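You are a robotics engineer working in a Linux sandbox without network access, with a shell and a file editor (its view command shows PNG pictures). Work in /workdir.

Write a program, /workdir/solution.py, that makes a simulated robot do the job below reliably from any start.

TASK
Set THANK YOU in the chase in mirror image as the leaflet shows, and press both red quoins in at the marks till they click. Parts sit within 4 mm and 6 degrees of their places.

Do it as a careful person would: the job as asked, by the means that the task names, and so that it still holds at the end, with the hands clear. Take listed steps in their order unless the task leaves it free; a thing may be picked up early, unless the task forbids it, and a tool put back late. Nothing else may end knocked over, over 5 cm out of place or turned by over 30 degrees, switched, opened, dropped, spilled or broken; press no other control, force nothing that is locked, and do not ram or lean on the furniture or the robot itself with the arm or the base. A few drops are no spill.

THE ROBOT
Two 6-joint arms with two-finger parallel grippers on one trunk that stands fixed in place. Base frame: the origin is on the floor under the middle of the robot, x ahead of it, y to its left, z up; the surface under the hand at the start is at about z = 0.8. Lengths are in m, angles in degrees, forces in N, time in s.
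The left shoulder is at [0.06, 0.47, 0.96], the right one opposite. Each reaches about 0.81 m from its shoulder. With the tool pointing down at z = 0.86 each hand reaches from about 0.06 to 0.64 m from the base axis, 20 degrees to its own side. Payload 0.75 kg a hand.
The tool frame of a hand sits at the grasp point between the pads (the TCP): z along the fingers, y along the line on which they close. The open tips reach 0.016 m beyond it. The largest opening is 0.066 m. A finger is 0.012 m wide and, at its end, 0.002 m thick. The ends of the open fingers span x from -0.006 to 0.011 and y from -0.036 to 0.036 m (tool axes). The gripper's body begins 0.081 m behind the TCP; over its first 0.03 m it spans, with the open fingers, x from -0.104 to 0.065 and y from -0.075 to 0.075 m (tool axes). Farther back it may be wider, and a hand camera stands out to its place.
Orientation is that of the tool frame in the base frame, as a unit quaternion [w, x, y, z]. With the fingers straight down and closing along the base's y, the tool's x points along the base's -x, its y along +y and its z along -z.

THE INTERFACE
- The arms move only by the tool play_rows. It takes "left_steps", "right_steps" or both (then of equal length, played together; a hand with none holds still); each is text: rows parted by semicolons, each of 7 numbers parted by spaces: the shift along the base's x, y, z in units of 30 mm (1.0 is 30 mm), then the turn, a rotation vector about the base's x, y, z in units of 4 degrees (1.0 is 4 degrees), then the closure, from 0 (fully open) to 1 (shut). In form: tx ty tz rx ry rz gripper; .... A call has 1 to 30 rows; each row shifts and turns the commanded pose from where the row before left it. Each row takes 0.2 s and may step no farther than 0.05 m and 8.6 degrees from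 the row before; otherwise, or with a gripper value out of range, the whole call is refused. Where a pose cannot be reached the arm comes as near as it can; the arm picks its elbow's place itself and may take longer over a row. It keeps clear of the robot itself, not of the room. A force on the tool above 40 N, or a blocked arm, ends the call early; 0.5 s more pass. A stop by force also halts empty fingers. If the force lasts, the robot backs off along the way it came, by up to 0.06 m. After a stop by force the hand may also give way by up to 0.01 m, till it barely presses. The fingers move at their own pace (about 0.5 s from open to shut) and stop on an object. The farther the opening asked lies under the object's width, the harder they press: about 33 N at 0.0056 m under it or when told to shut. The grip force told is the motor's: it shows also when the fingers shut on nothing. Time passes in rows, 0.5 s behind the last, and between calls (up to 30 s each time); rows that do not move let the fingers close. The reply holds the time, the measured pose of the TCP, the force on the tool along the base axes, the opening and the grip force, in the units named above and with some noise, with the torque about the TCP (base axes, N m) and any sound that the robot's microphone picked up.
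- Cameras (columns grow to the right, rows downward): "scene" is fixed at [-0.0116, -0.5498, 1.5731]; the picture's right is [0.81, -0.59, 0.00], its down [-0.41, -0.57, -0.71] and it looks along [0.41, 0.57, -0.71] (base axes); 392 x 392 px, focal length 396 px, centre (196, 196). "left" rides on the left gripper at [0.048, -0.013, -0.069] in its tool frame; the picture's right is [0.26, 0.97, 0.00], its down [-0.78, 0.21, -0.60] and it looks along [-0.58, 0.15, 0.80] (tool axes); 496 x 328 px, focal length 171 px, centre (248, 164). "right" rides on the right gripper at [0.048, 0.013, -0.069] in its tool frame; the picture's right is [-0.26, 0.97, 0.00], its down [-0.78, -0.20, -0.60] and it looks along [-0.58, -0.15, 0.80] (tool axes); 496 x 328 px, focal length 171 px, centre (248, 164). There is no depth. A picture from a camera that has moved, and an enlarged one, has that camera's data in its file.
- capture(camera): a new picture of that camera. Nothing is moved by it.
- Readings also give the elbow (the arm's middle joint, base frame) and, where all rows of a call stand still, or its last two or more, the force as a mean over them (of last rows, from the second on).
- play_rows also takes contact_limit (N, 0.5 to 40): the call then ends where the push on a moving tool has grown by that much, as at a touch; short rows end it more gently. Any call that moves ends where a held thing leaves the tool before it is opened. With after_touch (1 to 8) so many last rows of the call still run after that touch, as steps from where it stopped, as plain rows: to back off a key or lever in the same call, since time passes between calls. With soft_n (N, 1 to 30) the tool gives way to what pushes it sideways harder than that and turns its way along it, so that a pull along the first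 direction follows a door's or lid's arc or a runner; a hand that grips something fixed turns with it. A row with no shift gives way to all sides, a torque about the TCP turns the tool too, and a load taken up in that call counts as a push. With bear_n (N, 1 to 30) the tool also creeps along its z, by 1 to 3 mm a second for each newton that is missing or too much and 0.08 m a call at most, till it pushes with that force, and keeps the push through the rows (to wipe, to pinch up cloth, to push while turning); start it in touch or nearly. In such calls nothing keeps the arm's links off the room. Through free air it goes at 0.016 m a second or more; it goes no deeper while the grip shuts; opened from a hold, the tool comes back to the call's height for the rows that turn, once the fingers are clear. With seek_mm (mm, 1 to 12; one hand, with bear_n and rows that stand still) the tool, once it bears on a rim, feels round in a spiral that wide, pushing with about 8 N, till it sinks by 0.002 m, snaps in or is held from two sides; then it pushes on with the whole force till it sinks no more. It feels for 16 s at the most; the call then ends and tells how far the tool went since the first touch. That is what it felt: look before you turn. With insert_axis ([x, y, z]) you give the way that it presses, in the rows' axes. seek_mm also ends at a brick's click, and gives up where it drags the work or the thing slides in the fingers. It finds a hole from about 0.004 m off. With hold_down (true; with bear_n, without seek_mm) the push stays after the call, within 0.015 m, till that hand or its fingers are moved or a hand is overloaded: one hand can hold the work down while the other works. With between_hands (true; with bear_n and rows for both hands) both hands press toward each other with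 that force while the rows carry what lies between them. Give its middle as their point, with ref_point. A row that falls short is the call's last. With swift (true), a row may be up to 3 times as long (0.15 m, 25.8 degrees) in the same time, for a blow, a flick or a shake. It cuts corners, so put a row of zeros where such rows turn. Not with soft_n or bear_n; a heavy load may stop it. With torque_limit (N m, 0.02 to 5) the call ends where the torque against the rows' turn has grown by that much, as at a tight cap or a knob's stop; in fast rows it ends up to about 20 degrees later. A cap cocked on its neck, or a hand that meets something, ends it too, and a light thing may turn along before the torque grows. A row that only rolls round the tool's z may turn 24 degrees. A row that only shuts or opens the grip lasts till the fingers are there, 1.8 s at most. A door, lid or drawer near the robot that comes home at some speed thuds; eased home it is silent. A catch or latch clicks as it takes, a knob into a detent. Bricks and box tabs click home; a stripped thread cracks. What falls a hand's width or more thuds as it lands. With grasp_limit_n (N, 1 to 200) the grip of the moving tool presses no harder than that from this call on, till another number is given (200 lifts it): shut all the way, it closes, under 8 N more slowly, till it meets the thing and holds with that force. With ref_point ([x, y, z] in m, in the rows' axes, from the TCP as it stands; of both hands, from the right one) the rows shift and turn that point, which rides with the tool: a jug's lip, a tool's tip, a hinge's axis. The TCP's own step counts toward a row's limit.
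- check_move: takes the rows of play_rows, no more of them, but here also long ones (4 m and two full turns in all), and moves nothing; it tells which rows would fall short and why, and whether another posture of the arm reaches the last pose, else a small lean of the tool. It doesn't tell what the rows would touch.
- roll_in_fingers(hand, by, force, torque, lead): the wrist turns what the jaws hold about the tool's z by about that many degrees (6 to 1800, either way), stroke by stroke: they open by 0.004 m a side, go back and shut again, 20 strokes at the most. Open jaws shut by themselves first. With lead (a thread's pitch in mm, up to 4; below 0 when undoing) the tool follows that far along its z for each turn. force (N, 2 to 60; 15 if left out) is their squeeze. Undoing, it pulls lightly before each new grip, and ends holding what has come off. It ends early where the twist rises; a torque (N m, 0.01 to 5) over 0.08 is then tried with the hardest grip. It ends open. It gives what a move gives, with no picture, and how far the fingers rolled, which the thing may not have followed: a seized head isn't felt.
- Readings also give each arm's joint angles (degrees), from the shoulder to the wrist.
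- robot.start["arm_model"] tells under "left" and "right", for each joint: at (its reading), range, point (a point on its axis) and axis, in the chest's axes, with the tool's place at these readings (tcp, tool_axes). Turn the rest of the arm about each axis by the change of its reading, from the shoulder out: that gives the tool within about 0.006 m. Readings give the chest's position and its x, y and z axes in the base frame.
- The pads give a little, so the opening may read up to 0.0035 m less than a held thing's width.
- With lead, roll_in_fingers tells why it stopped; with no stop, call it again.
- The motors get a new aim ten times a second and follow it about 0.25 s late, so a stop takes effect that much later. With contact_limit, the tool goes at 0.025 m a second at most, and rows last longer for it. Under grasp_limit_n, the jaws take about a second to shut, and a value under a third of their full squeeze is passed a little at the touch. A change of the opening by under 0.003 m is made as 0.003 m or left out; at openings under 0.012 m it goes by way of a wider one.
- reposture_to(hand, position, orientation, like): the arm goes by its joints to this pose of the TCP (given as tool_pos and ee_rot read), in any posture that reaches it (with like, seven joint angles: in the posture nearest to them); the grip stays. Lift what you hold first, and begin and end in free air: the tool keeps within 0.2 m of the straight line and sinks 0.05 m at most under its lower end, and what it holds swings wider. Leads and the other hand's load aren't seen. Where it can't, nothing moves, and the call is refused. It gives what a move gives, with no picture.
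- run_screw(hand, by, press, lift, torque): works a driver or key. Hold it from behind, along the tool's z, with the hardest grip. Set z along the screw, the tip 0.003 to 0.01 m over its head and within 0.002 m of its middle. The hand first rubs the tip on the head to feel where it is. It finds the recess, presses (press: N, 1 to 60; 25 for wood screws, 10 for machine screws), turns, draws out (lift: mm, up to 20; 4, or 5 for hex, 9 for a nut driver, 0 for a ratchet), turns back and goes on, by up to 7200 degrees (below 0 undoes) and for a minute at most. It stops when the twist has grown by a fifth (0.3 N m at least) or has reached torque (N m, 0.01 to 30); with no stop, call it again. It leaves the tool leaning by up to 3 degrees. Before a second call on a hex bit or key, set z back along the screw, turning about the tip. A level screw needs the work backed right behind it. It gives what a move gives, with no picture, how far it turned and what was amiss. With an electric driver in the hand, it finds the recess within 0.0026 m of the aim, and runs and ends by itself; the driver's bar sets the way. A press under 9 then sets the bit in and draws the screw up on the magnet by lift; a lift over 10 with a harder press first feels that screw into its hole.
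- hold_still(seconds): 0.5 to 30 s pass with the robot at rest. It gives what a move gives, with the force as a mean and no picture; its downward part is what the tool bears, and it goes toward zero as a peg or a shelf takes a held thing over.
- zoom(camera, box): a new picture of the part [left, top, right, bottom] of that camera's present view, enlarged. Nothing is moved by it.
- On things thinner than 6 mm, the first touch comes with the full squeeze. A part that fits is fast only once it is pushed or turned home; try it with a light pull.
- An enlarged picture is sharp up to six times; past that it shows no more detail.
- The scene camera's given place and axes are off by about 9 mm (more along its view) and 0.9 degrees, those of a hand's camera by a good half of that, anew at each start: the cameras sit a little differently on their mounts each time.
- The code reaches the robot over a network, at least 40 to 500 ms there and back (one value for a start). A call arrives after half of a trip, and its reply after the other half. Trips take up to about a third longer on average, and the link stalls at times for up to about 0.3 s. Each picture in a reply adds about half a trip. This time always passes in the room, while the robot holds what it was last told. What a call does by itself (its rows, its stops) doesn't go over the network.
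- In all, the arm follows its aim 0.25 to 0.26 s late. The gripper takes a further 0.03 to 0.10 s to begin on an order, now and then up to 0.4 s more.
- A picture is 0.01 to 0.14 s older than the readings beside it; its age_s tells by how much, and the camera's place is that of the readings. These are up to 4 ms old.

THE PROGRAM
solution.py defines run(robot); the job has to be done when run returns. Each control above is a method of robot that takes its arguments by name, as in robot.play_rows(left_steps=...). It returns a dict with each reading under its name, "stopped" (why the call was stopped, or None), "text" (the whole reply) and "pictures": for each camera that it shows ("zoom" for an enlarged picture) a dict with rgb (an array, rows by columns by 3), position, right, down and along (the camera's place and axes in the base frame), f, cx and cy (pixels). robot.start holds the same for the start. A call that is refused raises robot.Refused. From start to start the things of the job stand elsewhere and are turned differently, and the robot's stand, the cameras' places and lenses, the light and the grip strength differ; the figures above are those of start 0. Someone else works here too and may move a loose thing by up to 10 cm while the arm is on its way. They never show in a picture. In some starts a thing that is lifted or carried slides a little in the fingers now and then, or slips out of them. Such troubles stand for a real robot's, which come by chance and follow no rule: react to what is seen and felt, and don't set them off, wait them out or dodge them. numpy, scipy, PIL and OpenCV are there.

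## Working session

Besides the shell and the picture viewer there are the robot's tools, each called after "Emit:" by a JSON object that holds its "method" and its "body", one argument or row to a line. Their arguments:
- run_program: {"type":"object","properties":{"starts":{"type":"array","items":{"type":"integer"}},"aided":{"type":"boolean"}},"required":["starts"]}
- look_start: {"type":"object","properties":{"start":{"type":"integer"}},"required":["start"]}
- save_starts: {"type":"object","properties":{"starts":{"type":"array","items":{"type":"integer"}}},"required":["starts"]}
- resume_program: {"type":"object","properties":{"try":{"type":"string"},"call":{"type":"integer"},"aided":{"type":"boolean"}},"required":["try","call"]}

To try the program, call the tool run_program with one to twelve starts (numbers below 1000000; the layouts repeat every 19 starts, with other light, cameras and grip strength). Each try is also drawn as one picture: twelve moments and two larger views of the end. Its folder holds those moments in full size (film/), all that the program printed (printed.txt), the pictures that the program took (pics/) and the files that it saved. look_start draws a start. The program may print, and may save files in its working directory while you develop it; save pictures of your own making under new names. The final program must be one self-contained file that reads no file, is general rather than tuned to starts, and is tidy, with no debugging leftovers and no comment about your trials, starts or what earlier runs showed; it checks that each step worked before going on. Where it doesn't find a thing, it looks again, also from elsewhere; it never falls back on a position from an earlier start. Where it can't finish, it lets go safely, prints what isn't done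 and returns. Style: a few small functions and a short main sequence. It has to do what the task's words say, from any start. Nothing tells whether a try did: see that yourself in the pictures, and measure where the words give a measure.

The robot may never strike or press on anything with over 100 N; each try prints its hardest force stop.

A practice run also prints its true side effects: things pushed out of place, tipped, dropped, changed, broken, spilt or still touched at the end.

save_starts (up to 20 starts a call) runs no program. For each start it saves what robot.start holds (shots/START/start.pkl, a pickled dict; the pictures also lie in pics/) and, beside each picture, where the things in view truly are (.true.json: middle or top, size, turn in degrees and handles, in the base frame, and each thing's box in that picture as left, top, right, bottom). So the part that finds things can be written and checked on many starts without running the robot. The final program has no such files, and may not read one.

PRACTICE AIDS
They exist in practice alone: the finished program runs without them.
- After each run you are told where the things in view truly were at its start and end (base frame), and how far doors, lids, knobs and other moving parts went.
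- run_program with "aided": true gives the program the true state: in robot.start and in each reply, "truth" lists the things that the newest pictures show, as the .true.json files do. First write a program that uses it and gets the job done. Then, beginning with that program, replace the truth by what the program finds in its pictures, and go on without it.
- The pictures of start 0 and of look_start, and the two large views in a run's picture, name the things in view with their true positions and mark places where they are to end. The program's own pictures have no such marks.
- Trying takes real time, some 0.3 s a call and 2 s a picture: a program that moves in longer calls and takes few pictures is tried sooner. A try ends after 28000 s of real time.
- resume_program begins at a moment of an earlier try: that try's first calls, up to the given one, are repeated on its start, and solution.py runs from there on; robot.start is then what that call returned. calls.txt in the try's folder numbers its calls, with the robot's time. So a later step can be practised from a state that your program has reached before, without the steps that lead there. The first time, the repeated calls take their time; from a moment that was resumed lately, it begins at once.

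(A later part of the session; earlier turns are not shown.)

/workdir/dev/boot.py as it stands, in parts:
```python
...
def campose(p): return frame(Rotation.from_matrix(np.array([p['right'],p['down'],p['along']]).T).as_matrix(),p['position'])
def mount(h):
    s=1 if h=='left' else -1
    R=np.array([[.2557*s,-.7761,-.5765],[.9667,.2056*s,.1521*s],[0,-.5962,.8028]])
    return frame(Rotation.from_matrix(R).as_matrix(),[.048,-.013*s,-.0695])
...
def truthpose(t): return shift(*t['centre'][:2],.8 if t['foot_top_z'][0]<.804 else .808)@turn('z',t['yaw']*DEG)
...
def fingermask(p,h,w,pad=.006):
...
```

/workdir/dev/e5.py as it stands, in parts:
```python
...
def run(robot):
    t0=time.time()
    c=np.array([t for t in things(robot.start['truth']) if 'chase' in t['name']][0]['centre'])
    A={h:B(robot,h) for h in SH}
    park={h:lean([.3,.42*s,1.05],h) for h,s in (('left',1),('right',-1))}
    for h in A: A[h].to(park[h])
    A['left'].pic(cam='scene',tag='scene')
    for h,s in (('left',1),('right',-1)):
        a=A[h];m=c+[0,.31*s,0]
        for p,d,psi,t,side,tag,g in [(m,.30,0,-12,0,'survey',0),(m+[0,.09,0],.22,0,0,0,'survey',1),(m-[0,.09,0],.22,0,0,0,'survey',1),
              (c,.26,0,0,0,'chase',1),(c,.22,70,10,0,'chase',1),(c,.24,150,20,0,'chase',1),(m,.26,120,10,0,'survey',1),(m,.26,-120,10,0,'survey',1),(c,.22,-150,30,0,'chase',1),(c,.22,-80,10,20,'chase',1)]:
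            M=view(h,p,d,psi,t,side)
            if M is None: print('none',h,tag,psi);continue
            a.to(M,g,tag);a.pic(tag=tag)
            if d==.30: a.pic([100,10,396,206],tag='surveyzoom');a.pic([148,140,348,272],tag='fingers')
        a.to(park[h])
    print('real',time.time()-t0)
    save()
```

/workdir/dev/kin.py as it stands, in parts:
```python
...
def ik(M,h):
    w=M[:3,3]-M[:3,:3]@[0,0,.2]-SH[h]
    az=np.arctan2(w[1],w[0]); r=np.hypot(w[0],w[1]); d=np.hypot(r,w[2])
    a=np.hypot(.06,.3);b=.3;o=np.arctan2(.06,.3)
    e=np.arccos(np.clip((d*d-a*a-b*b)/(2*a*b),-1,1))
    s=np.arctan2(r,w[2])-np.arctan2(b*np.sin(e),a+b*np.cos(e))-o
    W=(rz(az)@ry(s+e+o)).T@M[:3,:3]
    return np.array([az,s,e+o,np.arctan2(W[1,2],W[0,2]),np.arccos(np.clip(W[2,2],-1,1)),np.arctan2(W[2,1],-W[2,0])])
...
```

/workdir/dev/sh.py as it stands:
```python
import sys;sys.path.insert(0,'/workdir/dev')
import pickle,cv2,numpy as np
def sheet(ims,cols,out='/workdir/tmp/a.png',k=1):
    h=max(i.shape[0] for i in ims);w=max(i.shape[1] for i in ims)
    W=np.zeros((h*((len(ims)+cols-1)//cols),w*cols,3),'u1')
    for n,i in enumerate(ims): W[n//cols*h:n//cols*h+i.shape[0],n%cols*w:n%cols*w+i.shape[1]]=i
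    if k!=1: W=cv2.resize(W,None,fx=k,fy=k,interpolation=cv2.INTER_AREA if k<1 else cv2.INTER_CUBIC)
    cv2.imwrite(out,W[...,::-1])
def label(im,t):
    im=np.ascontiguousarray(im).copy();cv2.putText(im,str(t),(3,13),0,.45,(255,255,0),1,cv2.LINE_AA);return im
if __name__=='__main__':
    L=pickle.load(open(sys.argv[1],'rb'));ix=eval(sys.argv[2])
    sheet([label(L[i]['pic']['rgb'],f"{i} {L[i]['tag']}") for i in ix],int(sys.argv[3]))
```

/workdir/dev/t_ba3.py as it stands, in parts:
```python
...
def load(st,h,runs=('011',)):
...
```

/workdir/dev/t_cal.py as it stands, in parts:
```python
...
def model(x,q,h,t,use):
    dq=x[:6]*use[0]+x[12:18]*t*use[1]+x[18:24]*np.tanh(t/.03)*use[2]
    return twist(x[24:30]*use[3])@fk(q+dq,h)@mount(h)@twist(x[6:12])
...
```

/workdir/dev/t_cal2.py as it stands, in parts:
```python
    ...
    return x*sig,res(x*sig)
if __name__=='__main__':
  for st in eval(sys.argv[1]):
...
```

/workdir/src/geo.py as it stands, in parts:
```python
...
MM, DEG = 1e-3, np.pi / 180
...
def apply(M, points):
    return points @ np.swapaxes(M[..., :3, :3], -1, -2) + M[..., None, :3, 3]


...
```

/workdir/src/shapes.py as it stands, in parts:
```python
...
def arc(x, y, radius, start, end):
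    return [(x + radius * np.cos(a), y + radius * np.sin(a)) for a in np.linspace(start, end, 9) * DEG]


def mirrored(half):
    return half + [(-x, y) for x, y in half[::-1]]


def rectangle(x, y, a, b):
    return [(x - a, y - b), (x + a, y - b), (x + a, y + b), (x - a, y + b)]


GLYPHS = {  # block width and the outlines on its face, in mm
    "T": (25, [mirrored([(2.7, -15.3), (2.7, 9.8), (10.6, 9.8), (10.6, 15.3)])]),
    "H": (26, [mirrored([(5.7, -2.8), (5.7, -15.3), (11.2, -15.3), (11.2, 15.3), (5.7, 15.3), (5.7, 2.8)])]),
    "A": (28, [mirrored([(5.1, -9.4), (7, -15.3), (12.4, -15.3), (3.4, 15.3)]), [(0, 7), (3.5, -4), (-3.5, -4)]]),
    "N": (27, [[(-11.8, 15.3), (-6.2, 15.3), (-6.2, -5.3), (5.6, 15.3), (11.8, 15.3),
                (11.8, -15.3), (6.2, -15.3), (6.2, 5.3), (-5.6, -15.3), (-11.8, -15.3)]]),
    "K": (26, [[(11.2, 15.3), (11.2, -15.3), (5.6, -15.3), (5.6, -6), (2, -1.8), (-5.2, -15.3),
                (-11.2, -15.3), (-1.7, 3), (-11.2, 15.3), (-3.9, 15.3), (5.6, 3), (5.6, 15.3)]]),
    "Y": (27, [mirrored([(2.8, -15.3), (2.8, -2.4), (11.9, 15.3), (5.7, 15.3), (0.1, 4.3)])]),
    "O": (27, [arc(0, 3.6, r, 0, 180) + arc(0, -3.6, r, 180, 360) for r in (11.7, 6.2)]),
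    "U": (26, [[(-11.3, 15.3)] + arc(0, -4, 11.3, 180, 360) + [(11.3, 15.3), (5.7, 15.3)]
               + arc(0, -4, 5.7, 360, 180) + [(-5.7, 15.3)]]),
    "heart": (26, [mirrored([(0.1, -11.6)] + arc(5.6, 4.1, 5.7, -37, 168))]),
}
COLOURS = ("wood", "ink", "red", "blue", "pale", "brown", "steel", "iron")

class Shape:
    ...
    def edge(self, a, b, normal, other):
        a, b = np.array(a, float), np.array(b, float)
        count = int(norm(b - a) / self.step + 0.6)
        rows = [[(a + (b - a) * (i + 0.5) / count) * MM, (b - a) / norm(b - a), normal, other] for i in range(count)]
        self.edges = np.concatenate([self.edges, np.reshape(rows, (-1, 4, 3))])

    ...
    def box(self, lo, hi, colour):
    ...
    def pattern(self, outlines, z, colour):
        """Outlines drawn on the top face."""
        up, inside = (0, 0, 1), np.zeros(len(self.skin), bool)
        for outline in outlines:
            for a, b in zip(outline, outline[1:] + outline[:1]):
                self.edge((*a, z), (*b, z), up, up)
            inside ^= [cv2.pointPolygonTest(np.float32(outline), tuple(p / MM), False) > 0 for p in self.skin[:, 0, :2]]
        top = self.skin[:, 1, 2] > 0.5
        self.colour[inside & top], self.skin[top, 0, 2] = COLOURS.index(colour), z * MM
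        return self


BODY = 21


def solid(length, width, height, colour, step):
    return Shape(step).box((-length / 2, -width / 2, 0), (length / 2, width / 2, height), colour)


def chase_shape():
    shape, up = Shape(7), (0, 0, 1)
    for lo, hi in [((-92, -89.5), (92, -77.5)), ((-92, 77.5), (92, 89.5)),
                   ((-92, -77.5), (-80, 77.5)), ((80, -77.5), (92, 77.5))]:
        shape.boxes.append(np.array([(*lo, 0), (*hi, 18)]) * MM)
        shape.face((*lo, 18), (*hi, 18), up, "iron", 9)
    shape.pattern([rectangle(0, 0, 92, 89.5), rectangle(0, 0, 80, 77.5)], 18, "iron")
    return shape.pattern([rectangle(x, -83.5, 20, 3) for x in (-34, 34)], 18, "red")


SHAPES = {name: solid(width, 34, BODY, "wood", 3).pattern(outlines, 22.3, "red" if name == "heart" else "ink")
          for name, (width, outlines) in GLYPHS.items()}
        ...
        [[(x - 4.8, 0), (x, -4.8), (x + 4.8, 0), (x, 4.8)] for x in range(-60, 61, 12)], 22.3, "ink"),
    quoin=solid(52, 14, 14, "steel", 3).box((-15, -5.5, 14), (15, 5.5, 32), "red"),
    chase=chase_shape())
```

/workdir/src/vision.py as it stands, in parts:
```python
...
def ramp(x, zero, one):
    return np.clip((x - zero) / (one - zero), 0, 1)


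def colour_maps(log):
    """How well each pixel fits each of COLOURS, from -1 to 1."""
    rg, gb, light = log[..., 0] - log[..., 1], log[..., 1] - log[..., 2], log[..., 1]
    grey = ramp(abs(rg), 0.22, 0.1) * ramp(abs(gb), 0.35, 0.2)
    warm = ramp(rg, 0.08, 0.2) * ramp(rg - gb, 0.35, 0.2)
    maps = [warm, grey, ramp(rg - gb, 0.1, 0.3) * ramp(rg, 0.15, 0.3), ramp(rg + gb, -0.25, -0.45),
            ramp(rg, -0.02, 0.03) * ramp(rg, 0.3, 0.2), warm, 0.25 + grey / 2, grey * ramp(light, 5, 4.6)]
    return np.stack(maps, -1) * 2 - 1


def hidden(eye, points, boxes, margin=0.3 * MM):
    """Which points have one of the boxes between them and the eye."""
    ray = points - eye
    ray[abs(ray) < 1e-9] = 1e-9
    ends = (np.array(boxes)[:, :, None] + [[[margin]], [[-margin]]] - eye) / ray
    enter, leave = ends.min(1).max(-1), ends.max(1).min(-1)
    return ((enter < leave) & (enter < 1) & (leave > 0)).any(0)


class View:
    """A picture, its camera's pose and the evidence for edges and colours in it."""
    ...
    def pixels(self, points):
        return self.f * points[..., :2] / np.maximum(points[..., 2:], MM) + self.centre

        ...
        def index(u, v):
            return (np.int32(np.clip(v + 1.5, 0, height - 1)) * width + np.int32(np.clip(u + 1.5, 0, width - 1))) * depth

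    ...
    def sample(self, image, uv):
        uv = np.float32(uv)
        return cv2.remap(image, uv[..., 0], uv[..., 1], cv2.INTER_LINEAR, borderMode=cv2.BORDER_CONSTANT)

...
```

View /workdir/tmp/a.png

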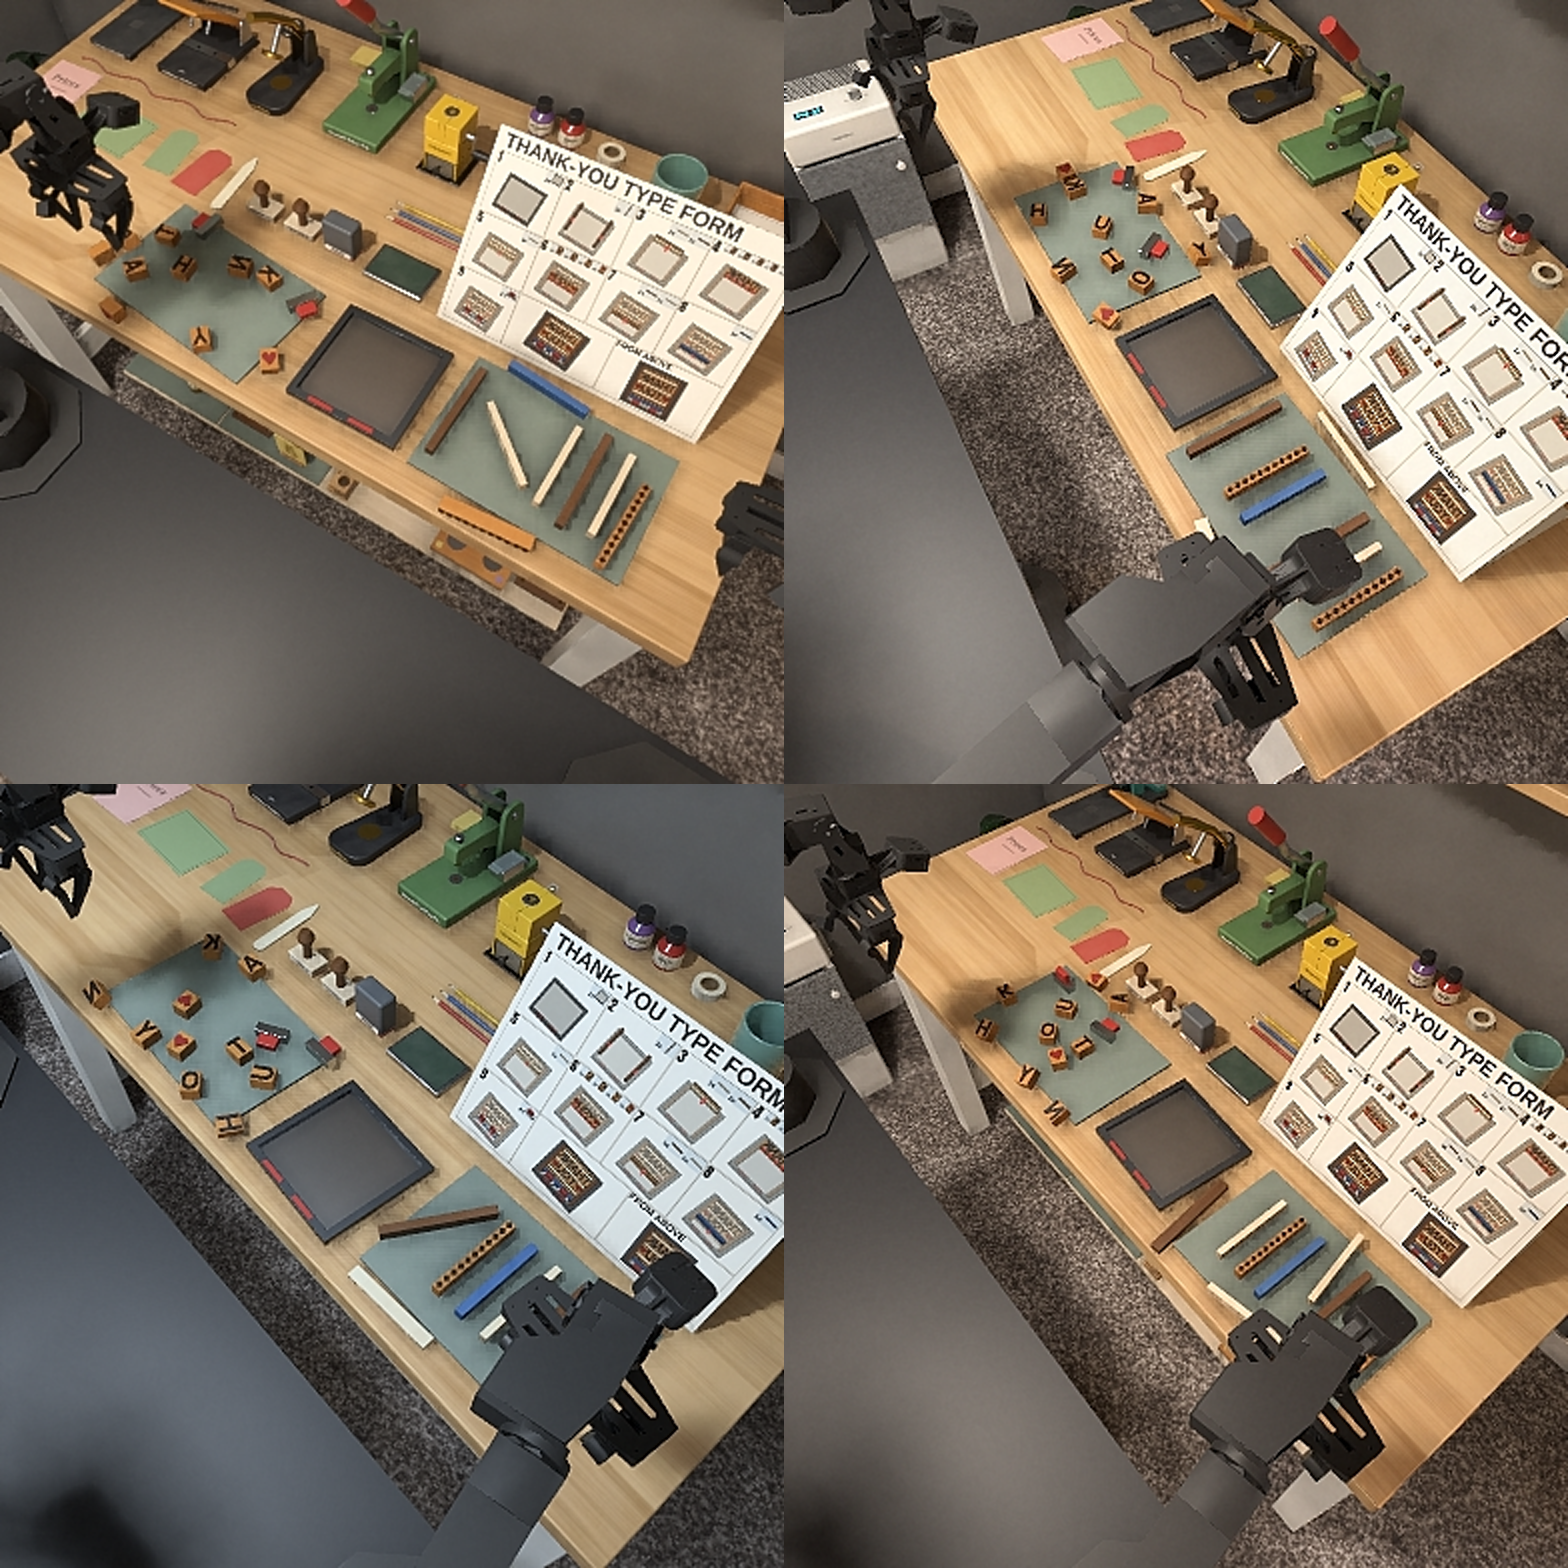

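```bash
cd /workdir && export OMP_NUM_THREADS=1
cat > dev/t_leaf.py <<'E'
from boot import *
for st,BL,TL,BR,ML,MR in ((100,(438,318),(498,125),(698,441),[(95,280),(186,204),(326,282),(238,381)],[(408,463),(479,357),(678,461),(621,583)]),(102,(1281-784,348),(1401-784,187),(1459-784,580),[],[]),(104,(451,1117-784),(555,923-784),(693,1329-784),[],[]),(108,(1259-784,1122-784),(1351-784,955-784),(1464-784,1305-784),[],[])):
    L=pickle.load(open(f'runs/011_start{st}/log.pkl','rb'));p=L[0]['pic'];C=campose(p);c=np.array([t for t in L[0]['pr']['truth'] if 'chase' in t['name']][0]['centre'])
    ray=lambda uv:C[:3,:3]@[(uv[0]/2-p['cx'])/p['f'],(uv[1]/2-p['cy'])/p['f'],1]
    g=lambda uv,z=.8:C[:3,3]+ray(uv)*(z-C[2,3])/ray(uv)[2]
    a,b=g(BL),g(BR);d=(b-a)/norm(b-a);t=C[:3,3]+ray(TL)*((a-C[:3,3])@d)/(ray(TL)@d)
    print(st,c,'BL',(a-c)*100,'BR',(b-c)*100,'TL-BL',(t-a)*100,[((g(m,.808)-c)*100)[:2].round(1).tolist() for m in ML+MR])
E
python3 dev/t_leaf.py
```

```text
100 [ 0.42  0.10  0.81] BL [15.00 -3.55 -0.90] BR [ 16.52 -46.05  -0.90] TL-BL [ 13.40   0.48  27.82] [[-8.8, 46.9], [11.8, 45.2], [10.9, 15.1], [-11.3, 15.6], [-9.0, -12.8], [11.6, -12.7], [11.5, -44.7], [-8.6, -44.9]]
102 [ 0.53  0.01  0.81] BL [12.75 -4.73 -0.90] BR [ 12.49 -46.19  -0.90] TL-BL [14.69 -0.09 25.85] []
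104 [ 0.40  0.02  0.81] BL [17.69 -3.75 -0.90] BR [ 17.32 -46.33  -0.90] TL-BL [15.34 -0.13 26.21] []
108 [ 0.53  0.02  0.81] BL [12.90 -5.88 -0.90] BR [ 13.59 -46.67  -0.90] TL-BL [ 13.64   0.23  26.34] []
```

```bash
cd /workdir && export OMP_NUM_THREADS=1 && python3 - <<'E'
s=open('src/shapes.py').read()
s=s.replace('''BODY = 21\n''','''BODY, FLOOR = 20.5, 8\n''')
s=s.replace('''COLOURS = ("wood", "ink", "red", "blue", "pale", "brown", "steel", "iron")''','''COLOURS = ("wood", "ink", "red", "blue", "pale", "brown", "steel", "iron", "paper", "mat")''')
s=s.replace('''quoin=solid(52, 14, 14, "steel", 3).box((-15, -5.5, 14), (15, 5.5, 32), "red"),''','''quoin=solid(50, 14.5, 15.3, "steel", 3).box((-14.7, -5.4, 15.3), (14.7, 5.4, 34.3), "red"),''')
s=s.replace('''pattern(outlines, 22.3, "red" if''','''pattern(outlines, 22.5, "red" if''')
s=s.replace('''        for outline in outlines:
            for a, b in zip(outline, outline[1:] + outline[:1]):
                self.edge((*a, z), (*b, z), up, up)
''','''        for outline in outlines:
            for a, b in zip(outline, outline[1:] + outline[:1]):
                self.edge((*a, z), (*b, z), up, up)
''')
s=s.replace('''    return shape.pattern([rectangle(x, -83.5, 20, 3) for x in (-34, 34)], 18, "red")''','''    shape.boxes.append(np.array([(-80, -77.5, 0), (80, 77.5, FLOOR)]) * MM)
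    return shape.pattern([rectangle(x, -83.5, 20, 3) for x in (-34, 34)], 18, "red")''')
# glyph outlines were 1.2 % too large
import re
a,b=s.index('GLYPHS = {'),s.index('COLOURS =')
s=s[:a]+'''GLYPHS = {  # block width and the outlines on its face, in mm
    "T": (25, [mirrored([(2.7, -15.1), (2.7, 9.7), (10.5, 9.7), (10.5, 15.1)])]),
    "H": (26, [mirrored([(5.6, -2.8), (5.6, -15.1), (11.1, -15.1), (11.1, 15.1), (5.6, 15.1), (5.6, 2.8)])]),
    "A": (28, [mirrored([(5, -9.3), (6.9, -15.1), (12.2, -15.1), (3.4, 15.1)]), [(0, 6.9), (3.5, -4), (-3.5, -4)]]),
    "N": (27, [[(-11.6, 15.1), (-6.1, 15.1), (-6.1, -5.2), (5.5, 15.1), (11.6, 15.1),
                (11.6, -15.1), (6.1, -15.1), (6.1, 5.2), (-5.5, -15.1), (-11.6, -15.1)]]),
    "K": (26, [[(11.1, 15.1), (11.1, -15.1), (5.5, -15.1), (5.5, -5.9), (2, -1.8), (-5.1, -15.1),
                (-11.1, -15.1), (-1.7, 3), (-11.1, 15.1), (-3.9, 15.1), (5.5, 3), (5.5, 15.1)]]),
    "Y": (27, [mirrored([(2.8, -15.1), (2.8, -2.4), (11.7, 15.1), (5.6, 15.1), (0.1, 4.2)])]),
    "O": (27, [arc(0, 3.55, r, 0, 180) + arc(0, -3.55, r, 180, 360) for r in (11.6, 6.1)]),
    "U": (26, [[(-11.1, 15.1)] + arc(0, -4, 11.1, 180, 360) + [(11.1, 15.1), (5.6, 15.1)]
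               + arc(0, -4, 5.6, 360, 180) + [(-5.6, 15.1)]]),
    "heart": (26, [mirrored([(0.1, -11.5)] + arc(5.5, 4.05, 5.65, -37, 168))]),
}
'''+s[b:]
open('src/shapes.py','w').write(s)
E
cat > dev/t_col2.py <<'E'
from t_cal2 import *
C=pickle.load(open('tmp/cal.pkl','rb'))
def views(st,h,tags=('survey','surveyzoom')):
    L=pickle.load(open(f'runs/011_start{st}/log.pkl','rb'));x=np.r_[C[st,h],np.zeros(18)];tr={};vs=[];bal=[]
    for l in L:
        for t in l['pr']['truth']: tr[t['name'],tuple(t['centre'])]=t
    ch=truthpose([t for t in tr.values() if 'chase' in t['name']][0]);S=SHAPES['chase']
    cam=lambda l:model(x,ik(campose(l['pic'])@inv(mount(h)),h),h,np.zeros(6),(1,0,0,0))
    for l in L:
        if l['h']==h and l['tag']=='chase':
            v=View(l['pic'],cam(l),fingermask(l['pic'],h,0));uv=v.pixels(apply(inv(v.camera)@ch,S.skin[S.colour==7,0]))[None];bal+=list(v.sample(v.log,uv)[0][v.sample(v.free,uv)[0]>.99])
    bal=np.array(bal);bal=np.median(bal-bal[:,1:2],0)+np.percentile(bal[:,1],30)-4.25
    for l in L:
        if l['h']==h and l['tag'] in tags: vs.append(View(l['pic'],cam(l),fingermask(l['pic'],h,l['r'][h+'_width']),bal))
    return vs,list(tr.values()),ch,bal
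if __name__=='__main__':
    ims=[]
    for st,h in ((100,'left'),(110,'left'),(101,'right'),(100,'right')):
        vs,tr,ch,bal=views(st,h);print(bal);v=vs[1];m=colour_maps(v.log)
        ims+=[v.rgb]+[label(np.uint8((m[...,k]+1)*127)[...,None].repeat(3,2),COLOURS[k]) for k in ((0,1,2) if h=='left' else (4,5,8))]
    sheet(ims,4)
E
python3 - <<'E'
s=open('/workdir/src/vision.py').read()
a,b=s.index('def colour_maps'),s.index('def hidden')
s=s[:a]+'''def colour_maps(log):
    """How well each pixel fits each of COLOURS, from -1 to 1."""
    rg, gb, light = log[..., 0] - log[..., 1], log[..., 1] - log[..., 2], log[..., 1]
    yellow = (np.exp(light) - np.exp(log[..., 2])) / np.sqrt(np.exp(light))
    grey = ramp(abs(rg), 0.2, 0.08) * ramp(abs(gb), 0.3, 0.15)
    warm = ramp(rg, 0.05, 0.15) * ramp(rg - gb, 0.3, 0.15)
    maps = [warm * ramp(yellow, 1.2, 2.4) * (0.6 + 0.4 * ramp(rg + gb, 0.45, 0.6)),
            ramp(yellow, 2.6, 1.2) * ramp(rg, -0.08, -0.02) * ramp(rg, 0.5, 0.35),
            ramp(rg - gb, 0.08, 0.25) * ramp(rg, 0.15, 0.3),
            ramp(rg + gb, -0.25, -0.45),
            ramp(rg, -0.03, 0.01) * ramp(rg, 0.17, 0.11) * ramp(light, 4.2, 5.2),
            ramp(rg, 0.05, 0.15) * ramp(abs(rg - gb), 0.15, 0.07) * ramp(light, 5.2, 4.8),
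            0.3 + 0.4 * grey,
            grey * ramp(light, 5, 4.5),
            ramp(abs(rg) + abs(gb), 0.2, 0.12) * ramp(light, 4.7, 5.1),
            ramp(rg, 0.01, -0.03) * ramp(gb, -0.05, 0.02)]
    return np.stack(maps, -1) * 2 - 1


'''+s[b:]
open('/workdir/src/vision.py','w').write(s)
E
python3 dev/t_col2.py
```

```text
[-0.02 -0.06 -0.10]
[ 0.12  0.05 -0.03]
[ 0.13  0.13  0.17]
[ 0.05  0.05  0.10]
```

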